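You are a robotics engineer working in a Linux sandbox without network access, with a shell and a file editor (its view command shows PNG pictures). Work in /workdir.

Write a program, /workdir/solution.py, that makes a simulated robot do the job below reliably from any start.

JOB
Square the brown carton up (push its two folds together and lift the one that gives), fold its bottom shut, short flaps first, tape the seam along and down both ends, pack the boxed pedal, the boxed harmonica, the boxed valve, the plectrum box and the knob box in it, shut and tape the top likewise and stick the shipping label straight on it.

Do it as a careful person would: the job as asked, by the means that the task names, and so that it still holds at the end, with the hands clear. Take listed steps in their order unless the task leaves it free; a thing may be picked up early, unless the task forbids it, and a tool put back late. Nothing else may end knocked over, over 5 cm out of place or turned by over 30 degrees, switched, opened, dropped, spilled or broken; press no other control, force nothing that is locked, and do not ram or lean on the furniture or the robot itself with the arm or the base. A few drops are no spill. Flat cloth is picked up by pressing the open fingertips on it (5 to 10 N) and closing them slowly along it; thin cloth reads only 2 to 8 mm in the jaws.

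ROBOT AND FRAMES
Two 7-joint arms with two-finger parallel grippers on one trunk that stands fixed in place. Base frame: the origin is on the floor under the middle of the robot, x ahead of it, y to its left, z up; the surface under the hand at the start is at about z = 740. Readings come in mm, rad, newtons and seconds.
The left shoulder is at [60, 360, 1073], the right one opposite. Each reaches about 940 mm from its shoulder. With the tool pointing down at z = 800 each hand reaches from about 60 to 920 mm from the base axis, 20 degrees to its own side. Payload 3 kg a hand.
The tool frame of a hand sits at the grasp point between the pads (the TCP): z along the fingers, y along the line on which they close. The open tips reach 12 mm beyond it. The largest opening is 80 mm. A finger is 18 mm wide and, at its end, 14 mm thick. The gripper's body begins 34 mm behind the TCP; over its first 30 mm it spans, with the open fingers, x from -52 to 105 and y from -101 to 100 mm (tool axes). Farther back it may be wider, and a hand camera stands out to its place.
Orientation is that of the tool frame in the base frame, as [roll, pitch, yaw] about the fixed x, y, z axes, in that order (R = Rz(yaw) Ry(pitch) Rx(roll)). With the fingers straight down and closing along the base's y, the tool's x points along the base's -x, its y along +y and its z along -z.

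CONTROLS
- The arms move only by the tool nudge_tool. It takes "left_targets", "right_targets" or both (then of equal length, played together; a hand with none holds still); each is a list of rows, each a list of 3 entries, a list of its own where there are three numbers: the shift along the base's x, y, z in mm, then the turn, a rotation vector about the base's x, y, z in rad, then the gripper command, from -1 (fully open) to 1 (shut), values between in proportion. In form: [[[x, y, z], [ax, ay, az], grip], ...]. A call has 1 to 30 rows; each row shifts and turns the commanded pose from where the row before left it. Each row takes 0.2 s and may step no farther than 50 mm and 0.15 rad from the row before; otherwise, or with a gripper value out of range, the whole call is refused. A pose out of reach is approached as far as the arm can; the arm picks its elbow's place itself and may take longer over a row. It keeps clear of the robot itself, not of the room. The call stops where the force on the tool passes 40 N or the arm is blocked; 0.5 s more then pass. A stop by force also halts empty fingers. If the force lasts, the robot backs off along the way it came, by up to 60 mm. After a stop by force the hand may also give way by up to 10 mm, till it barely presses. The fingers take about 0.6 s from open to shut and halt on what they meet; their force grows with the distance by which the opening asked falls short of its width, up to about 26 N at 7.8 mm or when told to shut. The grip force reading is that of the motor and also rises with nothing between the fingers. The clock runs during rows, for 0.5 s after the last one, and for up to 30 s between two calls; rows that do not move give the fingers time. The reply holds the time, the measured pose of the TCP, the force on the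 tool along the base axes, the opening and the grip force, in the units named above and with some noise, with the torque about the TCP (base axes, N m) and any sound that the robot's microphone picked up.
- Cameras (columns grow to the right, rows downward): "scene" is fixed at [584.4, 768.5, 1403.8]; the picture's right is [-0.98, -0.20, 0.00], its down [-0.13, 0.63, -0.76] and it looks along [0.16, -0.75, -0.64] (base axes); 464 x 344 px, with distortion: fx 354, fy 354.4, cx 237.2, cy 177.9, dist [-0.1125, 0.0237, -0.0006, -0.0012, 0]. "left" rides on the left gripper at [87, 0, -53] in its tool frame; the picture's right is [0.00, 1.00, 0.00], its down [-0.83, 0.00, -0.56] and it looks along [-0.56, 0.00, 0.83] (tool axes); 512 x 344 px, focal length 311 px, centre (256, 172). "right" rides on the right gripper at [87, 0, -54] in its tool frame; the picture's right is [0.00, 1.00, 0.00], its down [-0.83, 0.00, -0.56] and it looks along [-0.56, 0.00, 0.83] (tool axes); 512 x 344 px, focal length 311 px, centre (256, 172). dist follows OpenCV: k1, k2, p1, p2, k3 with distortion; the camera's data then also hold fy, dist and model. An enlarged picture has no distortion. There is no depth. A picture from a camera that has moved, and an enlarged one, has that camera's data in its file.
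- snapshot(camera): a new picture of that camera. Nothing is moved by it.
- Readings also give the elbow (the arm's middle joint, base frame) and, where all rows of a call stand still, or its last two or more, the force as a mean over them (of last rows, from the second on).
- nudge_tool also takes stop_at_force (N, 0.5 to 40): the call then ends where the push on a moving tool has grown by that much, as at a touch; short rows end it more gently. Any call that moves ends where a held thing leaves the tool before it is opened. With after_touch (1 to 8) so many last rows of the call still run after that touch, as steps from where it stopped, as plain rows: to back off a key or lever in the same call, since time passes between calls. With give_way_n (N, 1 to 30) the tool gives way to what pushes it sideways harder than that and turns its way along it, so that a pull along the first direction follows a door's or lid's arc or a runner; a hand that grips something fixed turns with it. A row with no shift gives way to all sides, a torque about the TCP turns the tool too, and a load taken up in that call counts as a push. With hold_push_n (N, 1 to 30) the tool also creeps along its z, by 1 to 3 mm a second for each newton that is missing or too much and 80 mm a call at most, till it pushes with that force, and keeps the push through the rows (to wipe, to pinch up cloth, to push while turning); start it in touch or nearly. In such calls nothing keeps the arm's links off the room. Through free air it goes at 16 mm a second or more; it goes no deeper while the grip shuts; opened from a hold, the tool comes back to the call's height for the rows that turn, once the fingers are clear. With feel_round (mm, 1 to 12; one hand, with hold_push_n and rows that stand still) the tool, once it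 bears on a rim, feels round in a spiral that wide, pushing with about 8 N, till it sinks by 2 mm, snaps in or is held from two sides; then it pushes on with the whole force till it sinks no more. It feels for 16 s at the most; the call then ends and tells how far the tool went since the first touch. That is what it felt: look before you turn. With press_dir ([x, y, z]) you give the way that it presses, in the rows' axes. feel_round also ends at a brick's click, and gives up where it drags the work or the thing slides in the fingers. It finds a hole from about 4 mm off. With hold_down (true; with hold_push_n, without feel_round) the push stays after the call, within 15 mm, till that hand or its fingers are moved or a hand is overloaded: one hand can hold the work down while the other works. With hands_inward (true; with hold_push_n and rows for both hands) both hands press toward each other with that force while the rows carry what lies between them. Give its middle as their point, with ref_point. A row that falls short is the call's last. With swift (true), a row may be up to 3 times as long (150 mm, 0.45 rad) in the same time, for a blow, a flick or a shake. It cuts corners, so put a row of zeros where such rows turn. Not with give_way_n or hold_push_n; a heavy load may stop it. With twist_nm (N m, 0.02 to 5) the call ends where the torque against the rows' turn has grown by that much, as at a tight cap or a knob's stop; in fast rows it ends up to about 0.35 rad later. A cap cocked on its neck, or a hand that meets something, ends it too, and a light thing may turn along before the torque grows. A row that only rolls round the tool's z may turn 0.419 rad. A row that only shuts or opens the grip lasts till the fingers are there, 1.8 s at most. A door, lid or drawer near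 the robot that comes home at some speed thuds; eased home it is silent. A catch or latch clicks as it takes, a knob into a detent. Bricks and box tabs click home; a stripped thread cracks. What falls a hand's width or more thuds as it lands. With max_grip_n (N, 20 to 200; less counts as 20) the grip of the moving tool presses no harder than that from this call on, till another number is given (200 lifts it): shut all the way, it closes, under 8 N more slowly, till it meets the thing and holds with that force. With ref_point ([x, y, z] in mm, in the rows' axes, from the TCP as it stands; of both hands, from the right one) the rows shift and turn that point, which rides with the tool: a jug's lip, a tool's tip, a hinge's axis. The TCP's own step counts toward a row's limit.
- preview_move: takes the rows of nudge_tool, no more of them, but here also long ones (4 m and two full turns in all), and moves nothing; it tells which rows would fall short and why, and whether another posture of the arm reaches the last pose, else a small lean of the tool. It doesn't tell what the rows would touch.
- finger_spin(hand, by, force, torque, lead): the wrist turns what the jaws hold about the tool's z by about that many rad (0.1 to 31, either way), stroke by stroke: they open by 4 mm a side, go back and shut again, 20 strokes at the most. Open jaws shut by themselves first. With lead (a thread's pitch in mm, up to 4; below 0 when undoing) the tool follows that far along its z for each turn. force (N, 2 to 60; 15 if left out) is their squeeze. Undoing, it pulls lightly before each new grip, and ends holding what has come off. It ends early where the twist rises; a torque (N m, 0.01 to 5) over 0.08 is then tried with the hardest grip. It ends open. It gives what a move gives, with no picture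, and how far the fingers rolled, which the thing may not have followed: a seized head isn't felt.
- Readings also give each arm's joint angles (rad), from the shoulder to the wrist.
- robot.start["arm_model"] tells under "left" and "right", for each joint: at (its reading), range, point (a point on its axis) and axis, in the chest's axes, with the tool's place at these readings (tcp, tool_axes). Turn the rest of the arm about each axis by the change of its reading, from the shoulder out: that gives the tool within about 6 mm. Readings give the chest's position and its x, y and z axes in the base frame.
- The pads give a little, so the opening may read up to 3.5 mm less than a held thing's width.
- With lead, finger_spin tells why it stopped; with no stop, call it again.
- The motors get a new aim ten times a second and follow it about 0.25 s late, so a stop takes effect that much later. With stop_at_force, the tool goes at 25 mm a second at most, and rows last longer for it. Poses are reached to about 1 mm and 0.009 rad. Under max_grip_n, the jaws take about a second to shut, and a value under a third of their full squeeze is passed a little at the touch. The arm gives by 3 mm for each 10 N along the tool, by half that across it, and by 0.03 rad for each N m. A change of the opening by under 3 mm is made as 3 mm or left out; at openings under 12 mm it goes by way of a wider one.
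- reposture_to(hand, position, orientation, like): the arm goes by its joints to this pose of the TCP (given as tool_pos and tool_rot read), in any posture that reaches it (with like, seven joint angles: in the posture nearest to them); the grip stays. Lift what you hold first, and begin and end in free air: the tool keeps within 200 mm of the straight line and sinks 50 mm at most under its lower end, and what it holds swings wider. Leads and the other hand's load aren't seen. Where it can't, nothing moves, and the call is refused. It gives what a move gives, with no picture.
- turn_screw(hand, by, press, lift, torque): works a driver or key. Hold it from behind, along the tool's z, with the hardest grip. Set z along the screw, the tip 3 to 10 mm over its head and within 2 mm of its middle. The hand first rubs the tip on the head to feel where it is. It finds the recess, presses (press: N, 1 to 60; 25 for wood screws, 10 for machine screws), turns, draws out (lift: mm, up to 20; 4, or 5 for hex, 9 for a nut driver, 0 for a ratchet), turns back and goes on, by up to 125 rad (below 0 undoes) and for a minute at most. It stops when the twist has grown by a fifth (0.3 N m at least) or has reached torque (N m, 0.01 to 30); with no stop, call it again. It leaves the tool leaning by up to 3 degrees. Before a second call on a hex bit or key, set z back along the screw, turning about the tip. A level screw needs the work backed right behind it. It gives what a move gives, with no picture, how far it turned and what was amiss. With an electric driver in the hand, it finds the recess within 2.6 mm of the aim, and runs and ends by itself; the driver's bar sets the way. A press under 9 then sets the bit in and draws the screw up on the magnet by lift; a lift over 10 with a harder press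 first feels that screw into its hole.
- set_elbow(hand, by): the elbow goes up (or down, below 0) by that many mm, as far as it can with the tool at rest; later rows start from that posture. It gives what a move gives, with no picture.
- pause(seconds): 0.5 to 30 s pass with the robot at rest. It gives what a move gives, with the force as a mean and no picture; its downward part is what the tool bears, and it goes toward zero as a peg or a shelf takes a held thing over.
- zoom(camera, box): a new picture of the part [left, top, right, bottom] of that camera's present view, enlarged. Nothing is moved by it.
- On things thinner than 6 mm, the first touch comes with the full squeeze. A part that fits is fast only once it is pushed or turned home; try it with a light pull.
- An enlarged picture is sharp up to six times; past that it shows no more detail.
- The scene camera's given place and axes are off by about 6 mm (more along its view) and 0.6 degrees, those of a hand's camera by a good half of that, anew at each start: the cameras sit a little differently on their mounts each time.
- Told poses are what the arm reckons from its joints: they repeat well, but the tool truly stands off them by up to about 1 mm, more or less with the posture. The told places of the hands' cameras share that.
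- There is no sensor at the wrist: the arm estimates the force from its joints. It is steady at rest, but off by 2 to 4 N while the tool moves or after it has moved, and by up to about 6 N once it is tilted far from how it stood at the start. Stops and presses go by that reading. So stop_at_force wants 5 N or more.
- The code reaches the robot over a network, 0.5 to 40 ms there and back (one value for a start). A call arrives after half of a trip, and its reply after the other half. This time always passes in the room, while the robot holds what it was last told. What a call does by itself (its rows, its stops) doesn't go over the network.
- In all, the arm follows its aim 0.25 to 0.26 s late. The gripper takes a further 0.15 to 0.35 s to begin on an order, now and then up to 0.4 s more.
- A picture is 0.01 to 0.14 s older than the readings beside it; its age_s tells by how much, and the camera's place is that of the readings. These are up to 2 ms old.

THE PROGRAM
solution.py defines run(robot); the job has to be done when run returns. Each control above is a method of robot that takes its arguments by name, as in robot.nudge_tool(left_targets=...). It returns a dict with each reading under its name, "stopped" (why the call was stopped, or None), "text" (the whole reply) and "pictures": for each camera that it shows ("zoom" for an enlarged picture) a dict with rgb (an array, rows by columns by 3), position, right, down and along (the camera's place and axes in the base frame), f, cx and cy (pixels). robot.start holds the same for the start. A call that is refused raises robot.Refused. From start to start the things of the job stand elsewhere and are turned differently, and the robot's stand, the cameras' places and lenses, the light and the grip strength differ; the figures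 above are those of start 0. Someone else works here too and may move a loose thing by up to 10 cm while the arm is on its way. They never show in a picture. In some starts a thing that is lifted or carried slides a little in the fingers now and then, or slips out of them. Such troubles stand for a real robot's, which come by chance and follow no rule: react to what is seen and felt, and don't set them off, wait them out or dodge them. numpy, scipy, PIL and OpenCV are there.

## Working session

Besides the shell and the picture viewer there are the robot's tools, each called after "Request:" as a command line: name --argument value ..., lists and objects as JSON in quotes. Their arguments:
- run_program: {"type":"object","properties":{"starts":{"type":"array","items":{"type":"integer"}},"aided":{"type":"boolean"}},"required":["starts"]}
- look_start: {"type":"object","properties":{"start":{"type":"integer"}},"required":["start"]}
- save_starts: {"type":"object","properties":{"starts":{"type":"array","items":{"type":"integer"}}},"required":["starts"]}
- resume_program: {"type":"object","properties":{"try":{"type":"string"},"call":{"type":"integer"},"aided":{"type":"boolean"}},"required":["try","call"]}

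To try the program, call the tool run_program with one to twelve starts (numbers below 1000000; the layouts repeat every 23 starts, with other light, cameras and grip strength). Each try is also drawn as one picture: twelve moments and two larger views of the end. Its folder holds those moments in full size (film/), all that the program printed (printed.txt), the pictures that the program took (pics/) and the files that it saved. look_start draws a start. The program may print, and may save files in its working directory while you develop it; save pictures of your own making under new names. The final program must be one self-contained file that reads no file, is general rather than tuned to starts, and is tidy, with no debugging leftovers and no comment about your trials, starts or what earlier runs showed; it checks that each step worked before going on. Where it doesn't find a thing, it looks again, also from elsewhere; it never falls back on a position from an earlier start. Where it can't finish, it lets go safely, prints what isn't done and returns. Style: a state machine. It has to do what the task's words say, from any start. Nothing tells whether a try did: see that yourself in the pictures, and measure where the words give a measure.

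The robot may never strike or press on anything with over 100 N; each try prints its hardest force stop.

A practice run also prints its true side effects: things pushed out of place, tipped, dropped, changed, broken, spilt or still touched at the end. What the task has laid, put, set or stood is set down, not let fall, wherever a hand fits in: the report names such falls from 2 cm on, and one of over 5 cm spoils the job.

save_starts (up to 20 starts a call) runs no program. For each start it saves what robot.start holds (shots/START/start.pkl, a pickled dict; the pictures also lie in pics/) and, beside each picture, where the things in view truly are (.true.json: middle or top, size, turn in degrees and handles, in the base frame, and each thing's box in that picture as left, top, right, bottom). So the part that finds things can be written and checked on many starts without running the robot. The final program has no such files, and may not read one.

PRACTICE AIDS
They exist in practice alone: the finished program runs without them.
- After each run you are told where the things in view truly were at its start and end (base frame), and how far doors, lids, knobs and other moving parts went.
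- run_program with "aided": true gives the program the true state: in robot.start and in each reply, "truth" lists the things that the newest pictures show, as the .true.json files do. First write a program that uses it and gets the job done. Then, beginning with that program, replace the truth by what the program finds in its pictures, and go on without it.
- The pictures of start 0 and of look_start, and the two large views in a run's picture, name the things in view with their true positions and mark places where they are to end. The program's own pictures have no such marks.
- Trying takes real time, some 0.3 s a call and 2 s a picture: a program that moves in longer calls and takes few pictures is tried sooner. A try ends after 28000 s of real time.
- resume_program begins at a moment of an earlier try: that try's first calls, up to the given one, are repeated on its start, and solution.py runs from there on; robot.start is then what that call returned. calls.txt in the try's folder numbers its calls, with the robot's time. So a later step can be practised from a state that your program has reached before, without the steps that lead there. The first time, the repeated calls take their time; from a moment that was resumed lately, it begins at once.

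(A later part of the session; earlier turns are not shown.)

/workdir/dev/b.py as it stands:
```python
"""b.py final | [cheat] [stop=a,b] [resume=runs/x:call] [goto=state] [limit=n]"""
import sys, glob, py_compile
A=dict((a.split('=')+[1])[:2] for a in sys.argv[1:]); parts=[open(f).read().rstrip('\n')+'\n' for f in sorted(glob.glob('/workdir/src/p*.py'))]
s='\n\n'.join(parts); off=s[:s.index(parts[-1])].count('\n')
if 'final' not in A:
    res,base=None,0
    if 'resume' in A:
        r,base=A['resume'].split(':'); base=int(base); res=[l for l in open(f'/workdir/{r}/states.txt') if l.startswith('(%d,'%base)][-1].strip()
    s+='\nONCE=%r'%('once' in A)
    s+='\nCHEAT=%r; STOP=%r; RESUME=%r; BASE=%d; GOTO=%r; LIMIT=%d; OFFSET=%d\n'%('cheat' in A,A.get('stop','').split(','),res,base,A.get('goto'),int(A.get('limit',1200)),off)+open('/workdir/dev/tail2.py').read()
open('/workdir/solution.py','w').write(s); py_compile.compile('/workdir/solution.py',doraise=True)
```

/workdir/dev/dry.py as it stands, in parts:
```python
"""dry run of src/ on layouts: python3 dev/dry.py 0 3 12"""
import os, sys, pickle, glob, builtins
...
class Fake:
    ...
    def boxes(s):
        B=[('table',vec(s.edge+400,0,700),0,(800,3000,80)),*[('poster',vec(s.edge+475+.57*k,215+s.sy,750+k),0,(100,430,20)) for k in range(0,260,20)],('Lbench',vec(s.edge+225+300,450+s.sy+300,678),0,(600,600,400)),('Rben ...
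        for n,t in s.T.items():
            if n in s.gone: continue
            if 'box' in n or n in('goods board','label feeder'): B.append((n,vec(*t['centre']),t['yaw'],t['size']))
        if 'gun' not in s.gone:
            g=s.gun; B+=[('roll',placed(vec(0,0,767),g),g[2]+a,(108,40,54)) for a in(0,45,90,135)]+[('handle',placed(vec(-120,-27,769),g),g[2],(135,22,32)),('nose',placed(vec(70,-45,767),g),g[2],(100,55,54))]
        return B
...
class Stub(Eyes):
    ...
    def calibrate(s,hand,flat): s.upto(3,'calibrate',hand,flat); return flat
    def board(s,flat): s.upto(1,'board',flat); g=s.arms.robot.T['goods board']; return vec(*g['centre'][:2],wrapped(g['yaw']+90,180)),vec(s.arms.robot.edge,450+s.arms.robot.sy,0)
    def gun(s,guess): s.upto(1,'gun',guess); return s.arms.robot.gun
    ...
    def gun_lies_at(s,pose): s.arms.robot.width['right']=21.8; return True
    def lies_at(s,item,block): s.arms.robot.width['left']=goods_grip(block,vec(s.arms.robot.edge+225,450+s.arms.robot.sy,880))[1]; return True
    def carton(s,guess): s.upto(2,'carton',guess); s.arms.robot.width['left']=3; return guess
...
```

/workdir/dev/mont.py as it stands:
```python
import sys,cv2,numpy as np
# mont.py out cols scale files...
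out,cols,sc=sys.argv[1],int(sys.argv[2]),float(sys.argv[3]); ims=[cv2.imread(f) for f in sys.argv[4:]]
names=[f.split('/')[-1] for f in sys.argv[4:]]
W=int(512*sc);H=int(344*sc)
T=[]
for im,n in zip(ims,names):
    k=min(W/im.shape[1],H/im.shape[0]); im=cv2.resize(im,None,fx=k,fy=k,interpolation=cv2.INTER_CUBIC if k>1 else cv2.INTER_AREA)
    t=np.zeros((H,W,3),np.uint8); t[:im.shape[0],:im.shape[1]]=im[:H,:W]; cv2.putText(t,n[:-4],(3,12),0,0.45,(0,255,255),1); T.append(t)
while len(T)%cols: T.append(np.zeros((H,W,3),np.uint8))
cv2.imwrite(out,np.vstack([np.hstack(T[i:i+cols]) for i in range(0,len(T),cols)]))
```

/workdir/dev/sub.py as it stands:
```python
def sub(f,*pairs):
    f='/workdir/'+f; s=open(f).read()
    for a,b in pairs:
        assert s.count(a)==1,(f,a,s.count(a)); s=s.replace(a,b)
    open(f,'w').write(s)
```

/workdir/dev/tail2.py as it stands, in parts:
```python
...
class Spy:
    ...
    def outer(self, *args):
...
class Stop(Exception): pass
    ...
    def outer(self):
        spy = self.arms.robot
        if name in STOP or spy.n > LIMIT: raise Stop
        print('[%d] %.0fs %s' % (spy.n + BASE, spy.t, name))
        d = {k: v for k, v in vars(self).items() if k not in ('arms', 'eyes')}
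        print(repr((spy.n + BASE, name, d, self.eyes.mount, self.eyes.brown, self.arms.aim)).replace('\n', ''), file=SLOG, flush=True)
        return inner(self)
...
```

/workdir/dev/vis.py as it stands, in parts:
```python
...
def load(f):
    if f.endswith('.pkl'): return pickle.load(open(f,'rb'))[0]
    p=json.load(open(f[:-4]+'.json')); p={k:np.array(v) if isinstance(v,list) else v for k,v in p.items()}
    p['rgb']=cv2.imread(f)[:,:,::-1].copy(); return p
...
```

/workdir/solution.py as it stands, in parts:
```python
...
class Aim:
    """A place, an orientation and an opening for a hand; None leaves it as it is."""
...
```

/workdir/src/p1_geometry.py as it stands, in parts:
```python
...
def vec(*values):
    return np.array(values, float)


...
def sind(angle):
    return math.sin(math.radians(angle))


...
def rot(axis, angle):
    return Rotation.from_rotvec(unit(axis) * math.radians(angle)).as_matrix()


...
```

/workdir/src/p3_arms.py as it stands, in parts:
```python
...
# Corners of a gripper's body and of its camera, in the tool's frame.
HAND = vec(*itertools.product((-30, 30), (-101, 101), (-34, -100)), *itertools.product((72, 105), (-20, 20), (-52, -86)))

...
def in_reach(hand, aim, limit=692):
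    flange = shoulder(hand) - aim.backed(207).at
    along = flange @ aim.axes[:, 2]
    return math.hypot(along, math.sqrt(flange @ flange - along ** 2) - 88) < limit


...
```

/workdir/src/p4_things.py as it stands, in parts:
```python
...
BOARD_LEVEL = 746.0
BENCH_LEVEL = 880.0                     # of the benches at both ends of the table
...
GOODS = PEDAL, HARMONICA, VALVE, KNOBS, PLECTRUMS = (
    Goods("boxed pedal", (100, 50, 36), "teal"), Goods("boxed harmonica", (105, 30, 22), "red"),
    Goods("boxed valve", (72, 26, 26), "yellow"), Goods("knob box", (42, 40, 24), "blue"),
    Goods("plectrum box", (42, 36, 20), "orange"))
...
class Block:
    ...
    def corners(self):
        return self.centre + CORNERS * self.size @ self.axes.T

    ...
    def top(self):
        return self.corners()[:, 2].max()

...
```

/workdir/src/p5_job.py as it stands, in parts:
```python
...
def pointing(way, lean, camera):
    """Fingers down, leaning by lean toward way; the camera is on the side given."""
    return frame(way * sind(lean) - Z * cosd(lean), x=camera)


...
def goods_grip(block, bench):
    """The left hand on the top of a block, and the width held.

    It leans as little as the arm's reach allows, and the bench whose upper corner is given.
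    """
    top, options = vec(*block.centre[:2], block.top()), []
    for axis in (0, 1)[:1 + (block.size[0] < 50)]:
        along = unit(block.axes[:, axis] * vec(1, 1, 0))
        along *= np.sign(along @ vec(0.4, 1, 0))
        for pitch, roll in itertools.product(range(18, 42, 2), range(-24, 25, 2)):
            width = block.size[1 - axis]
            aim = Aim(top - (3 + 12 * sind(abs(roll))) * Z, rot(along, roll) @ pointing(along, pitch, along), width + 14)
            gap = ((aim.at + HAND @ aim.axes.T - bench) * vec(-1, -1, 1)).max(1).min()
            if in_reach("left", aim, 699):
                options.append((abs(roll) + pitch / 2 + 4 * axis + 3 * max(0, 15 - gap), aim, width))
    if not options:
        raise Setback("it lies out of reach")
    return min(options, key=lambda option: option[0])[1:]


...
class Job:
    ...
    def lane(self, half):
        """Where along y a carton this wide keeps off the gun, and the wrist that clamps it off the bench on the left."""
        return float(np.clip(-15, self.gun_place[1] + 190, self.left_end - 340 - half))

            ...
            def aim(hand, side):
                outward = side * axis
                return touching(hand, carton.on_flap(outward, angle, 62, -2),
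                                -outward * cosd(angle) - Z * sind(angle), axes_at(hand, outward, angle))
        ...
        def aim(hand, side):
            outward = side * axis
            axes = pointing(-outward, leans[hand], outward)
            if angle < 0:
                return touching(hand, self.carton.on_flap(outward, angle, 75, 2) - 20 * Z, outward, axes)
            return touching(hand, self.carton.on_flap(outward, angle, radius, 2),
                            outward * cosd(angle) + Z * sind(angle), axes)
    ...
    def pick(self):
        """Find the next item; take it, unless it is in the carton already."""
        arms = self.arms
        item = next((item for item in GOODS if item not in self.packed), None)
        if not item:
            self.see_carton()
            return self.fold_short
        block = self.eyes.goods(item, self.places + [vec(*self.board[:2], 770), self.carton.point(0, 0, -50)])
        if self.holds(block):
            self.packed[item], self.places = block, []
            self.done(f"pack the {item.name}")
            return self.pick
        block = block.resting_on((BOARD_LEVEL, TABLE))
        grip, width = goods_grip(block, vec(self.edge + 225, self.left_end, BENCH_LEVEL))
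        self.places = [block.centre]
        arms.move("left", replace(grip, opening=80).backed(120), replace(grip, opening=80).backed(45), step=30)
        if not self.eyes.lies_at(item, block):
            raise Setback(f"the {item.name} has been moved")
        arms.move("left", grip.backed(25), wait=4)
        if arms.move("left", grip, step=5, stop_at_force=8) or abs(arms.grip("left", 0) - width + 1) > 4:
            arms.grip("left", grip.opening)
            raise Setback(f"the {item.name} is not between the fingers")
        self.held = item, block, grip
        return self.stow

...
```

```bash
cd /workdir && python3 - <<'E'
exec(open('dev/sub.py').read())
sub('src/p3_arms.py',("HAND = vec(*itertools.product((-30, 30), (-101, 101), (-34, -100)), *itertools.product((72, 105), (-20, 20), (-52, -86)))",
"HAND = vec(*itertools.product((-20, 20), (-101, 101), (-34, -100)), *itertools.product((72, 105), (-20, 20), (-52, -86)))"))
sub('src/p5_job.py',
('''            gap = ((aim.at + HAND @ aim.axes.T - bench) * vec(-1, -1, 1)).max(1).min()
''','''            corners = aim.at + HAND @ aim.axes.T
            gap = min(((corners - bench) * vec(-1, -1, 1)).max(1).min(), corners[:, 2].min() - BOARD_LEVEL)
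'''),("in_reach(\"left\", aim, 699)","in_reach(\"left\", aim, 702)"),("3 * max(0, 15 - gap)","3 * max(0, 10 - gap)"),("self.left_end - 340 - half","self.left_end - 335 - half"))
sub('dev/dry.py',("vec(s.arms.robot.edge,450+s.arms.robot.sy,0)","vec(s.arms.robot.edge,440+s.arms.robot.sy,0)"),("450+s.arms.robot.sy,880","440+s.arms.robot.sy,880"))
E
cat > tmp/t7.py <<'E'
import glob,pickle,json,sys
for f in sorted(glob.glob('/workdir/src/p*.py')): exec(compile(open(f).read(),f,'exec'))
L=pickle.load(open('/workdir/dev/layouts.pkl','rb'))
SY=[0,-1,-1,0,2,0,-1,-1,0,2,0,1,-2,-1,0,0,-2,-1,0,1,-1,-2,0]
for i in range(23):
    T=L[i]; edge=560 if max(T['brown carton']['centre'][0],T.get('red tape gun',dict(centre=[0]))['centre'][0])>738 else 510; out=[]
    bl=[Block(vec(*T[g.name]['centre']),rot(Z,T[g.name]['yaw']),g.size) for g in GOODS]
    for k,b in enumerate(bl):
        bench=vec(edge+225,440+50*SY[i],880); a,w=goods_grip(b,bench); c=a.at+HAND@a.axes.T
        body=a.at+vec(*itertools.product((-20,0,20),range(-101,102,10),(-34,)))@a.axes.T
        g=min([(np.abs((body-o.centre)@o.axes)-vec(*o.size)/2).max(1).min() for o in bl[k+1:]]+[99])
        roll=math.degrees(math.asin(a.axes[2,1]))
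        if abs(roll)>5 or g<12: out.append('%s x%d r%d az%d low%d bench%d nb%d'%(GOODS[k].name[-5:],b.centre[0],roll,math.degrees(math.atan2(a.axes[1,0],a.axes[0,0])),c[:,2].min(),((c-bench)*vec(-1,-1,1)).max(1).min(),g))
    print(i,*out,sep=' | ')
E
python3 tmp/t7.py
```

```text
0 | pedal x875 r13 az94 low777 bench61 nb9
1
2
3
4
5
6 | b box x866 r12 az92 low769 bench16 nb33
7
8
9
10 | b box x834 r10 az109 low765 bench11 nb28
11 | pedal x858 r6 az90 low793 bench61 nb25
12
13 | valve x830 r6 az98 low783 bench48 nb30 | b box x894 r-20 az-2 low748 bench0 nb-3
14 | b box x878 r14 az93 low759 bench8 nb29
15
16 | pedal x866 r20 az94 low764 bench59 nb0
17
18
19
20 | pedal x846 r8 az91 low789 bench69 nb21
21 | pedal x842 r12 az93 low781 bench74 nb13
22
```

```bash
cd /workdir && cat >> tmp/t7.py <<'E'
T=L[13]; b=Block(vec(*T['knob box']['centre']),rot(Z,T['knob box']['yaw']),KNOBS.size); top=vec(*b.centre[:2],b.top()); along=b.axes[:,0]
for p in range(10,42,4):
    for roll in range(0,40):
        a=Aim(top-3*Z,rot(along,-roll)@pointing(along,p,along))
        if in_reach('left',a,703): c=a.at+HAND@a.axes.T; print(p,roll,'low %.0f'%c[:,2].min(),'ymax',c[c[:,1].argmax()].round()); break
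E
python3 tmp/t7.py | tail -8; python3 dev/mont.py tmp/m.png 3 1 runs/060_start0/pics/005_left.png runs/060_start0/pics/009_left.png runs/060_start0/pics/013_left.png runs/060_start0/pics/018_right.png runs/060_start0/pics/022_right.png runs/060_start0/pics/026_right.png
```

```text
21 | pedal x842 r12 az93 low781 bench74 nb13
22
10 21 low 759 ymax [876. 400. 839.]
14 23 low 753 ymax [872. 394. 845.]
18 25 low 748 ymax [867. 388. 850.]
22 28 low 741 ymax [861. 381. 854.]
26 31 low 734 ymax [855. 374. 857.]
30 35 low 725 ymax [847. 367. 858.]
```

View /workdir/tmp/m.png

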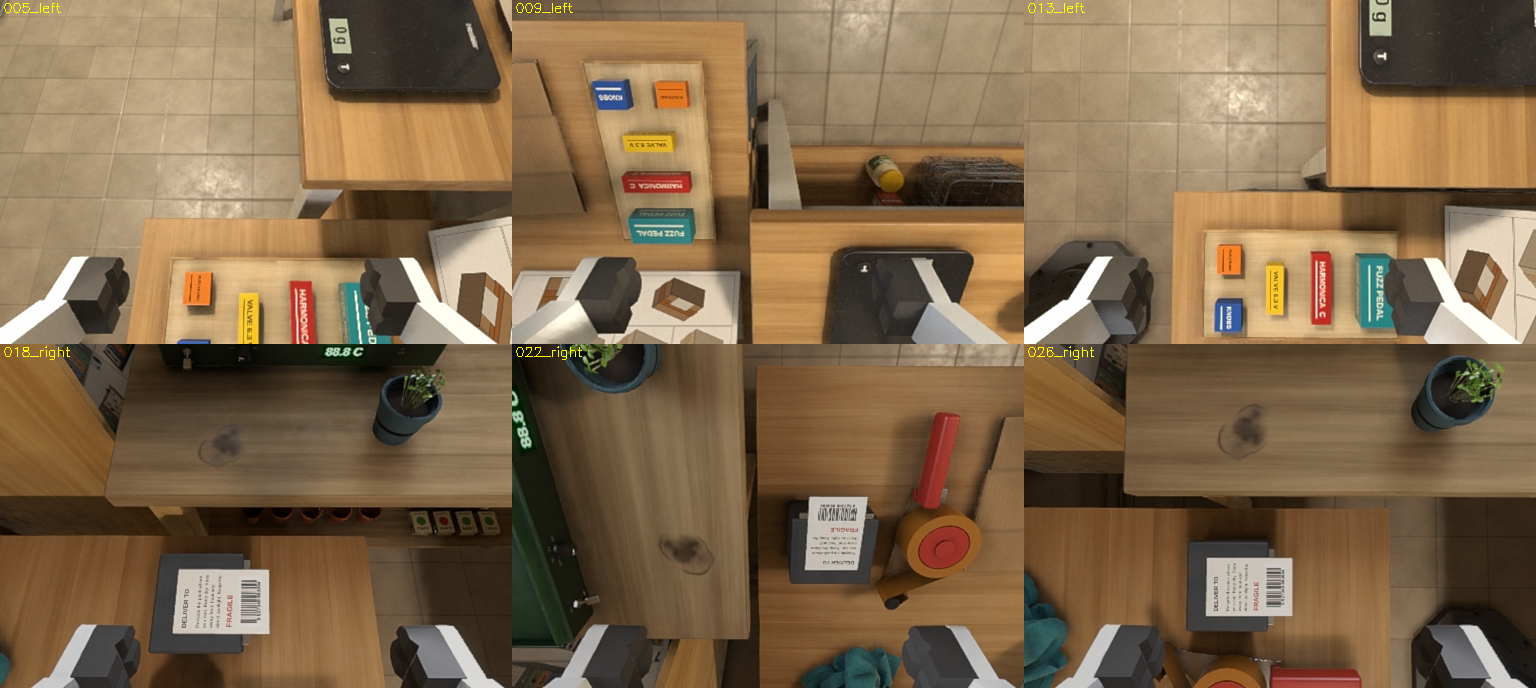

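```bash
cd /workdir && cat runs/060_start0/pics/005_left.json | head -c 600; echo; python3 - <<'E'
import json,numpy as np
def ray(n,u,v):
    p=json.load(open(f'/workdir/runs/060_start0/pics/{n}.json')); d=(u-p['cx'])/p['f']*np.array(p['right'])+(v-p['cy'])/p['f']*np.array(p['down'])+np.array(p['along']); return np.array(p['position']),d/np.linalg.norm(d)
def tri(*o):
    R=[ray(*a) for a in o]; A=sum(np.eye(3)-np.outer(d,d) for _,d in R); b=sum((np.eye(3)-np.outer(d,d))@p for p,d in R); P=np.linalg.solve(A,b)
    print(P.round(),[round(np.linalg.norm(np.cross(P-p,d)),1) for p,d in R])
tri(('005_left',301,181),('013_left',303,186),('009_left',238,219))
tri(('005_left',143,219),('013_left',150,192),('009_left',233,22))
tri(('018_right',107,149),('026_right',100,149),('022_right',232,294))
E
```

```text
{"position": [730.8, 327.0, 1211.5], "right": [1.0, 0.0022, 0.001], "down": [0.0024, -0.926, -0.3775], "along": [0.0001, 0.3775, -0.926], "f": 310.6, "cx": 256.0, "cy": 172.0, "age_s": 0.028}
[783. 451. 881.] [np.float64(0.9), np.float64(2.5), np.float64(2.1)]
[561. 441. 746.] [np.float64(2.9), np.float64(1.8), np.float64(1.4)]
[ 914. -568.  872.] [np.float64(3.9), np.float64(2.5), np.float64(5.1)]
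```

```bash
cd /workdir && python3 - <<'E'
exec(open('dev/sub.py').read())
sub('src/p5_job.py',("itertools.product(range(18, 42, 2), range(-24, 25, 2))","itertools.product(range(12, 42, 2), range(-26, 27))"),
("(3 + 12 * sind(abs(roll)))","(3 + 6 * sind(abs(roll)))"),
("abs(roll) + pitch / 2 + 4 * axis + 3 * max(0, 10 - gap)","abs(roll) + abs(pitch - 18) / 2 + 4 * axis + 3 * max(0, 10 - gap)"),
("vec(self.edge + 225, self.left_end, BENCH_LEVEL)","vec(self.edge + 222, self.left_end + 10, BENCH_LEVEL)"))
sub('dev/dry.py',("440+s.arms.robot.sy,880","450+s.arms.robot.sy,880"),("-562+s.sy-300,672","-566+s.sy-300,671"))
E
sed -i 's/440+50\*SY/450+50*SY/' tmp/t7.py; python3 tmp/t7.py | grep "|"; python3 dev/b.py cheat once
```

```text
0 | pedal x875 r13 az94 low778 bench71 nb10
10 | b box x834 r6 az105 low777 bench9 nb30
11 | pedal x858 r6 az90 low793 bench71 nb25
13 | b box x894 r-18 az0 low755 bench8 nb0
14 | b box x878 r13 az91 low765 bench12 nb31
16 | pedal x866 r18 az93 low770 bench69 nb5
20 | pedal x846 r7 az91 low792 bench76 nb24
21 | pedal x842 r10 az92 low788 bench78 nb20
```

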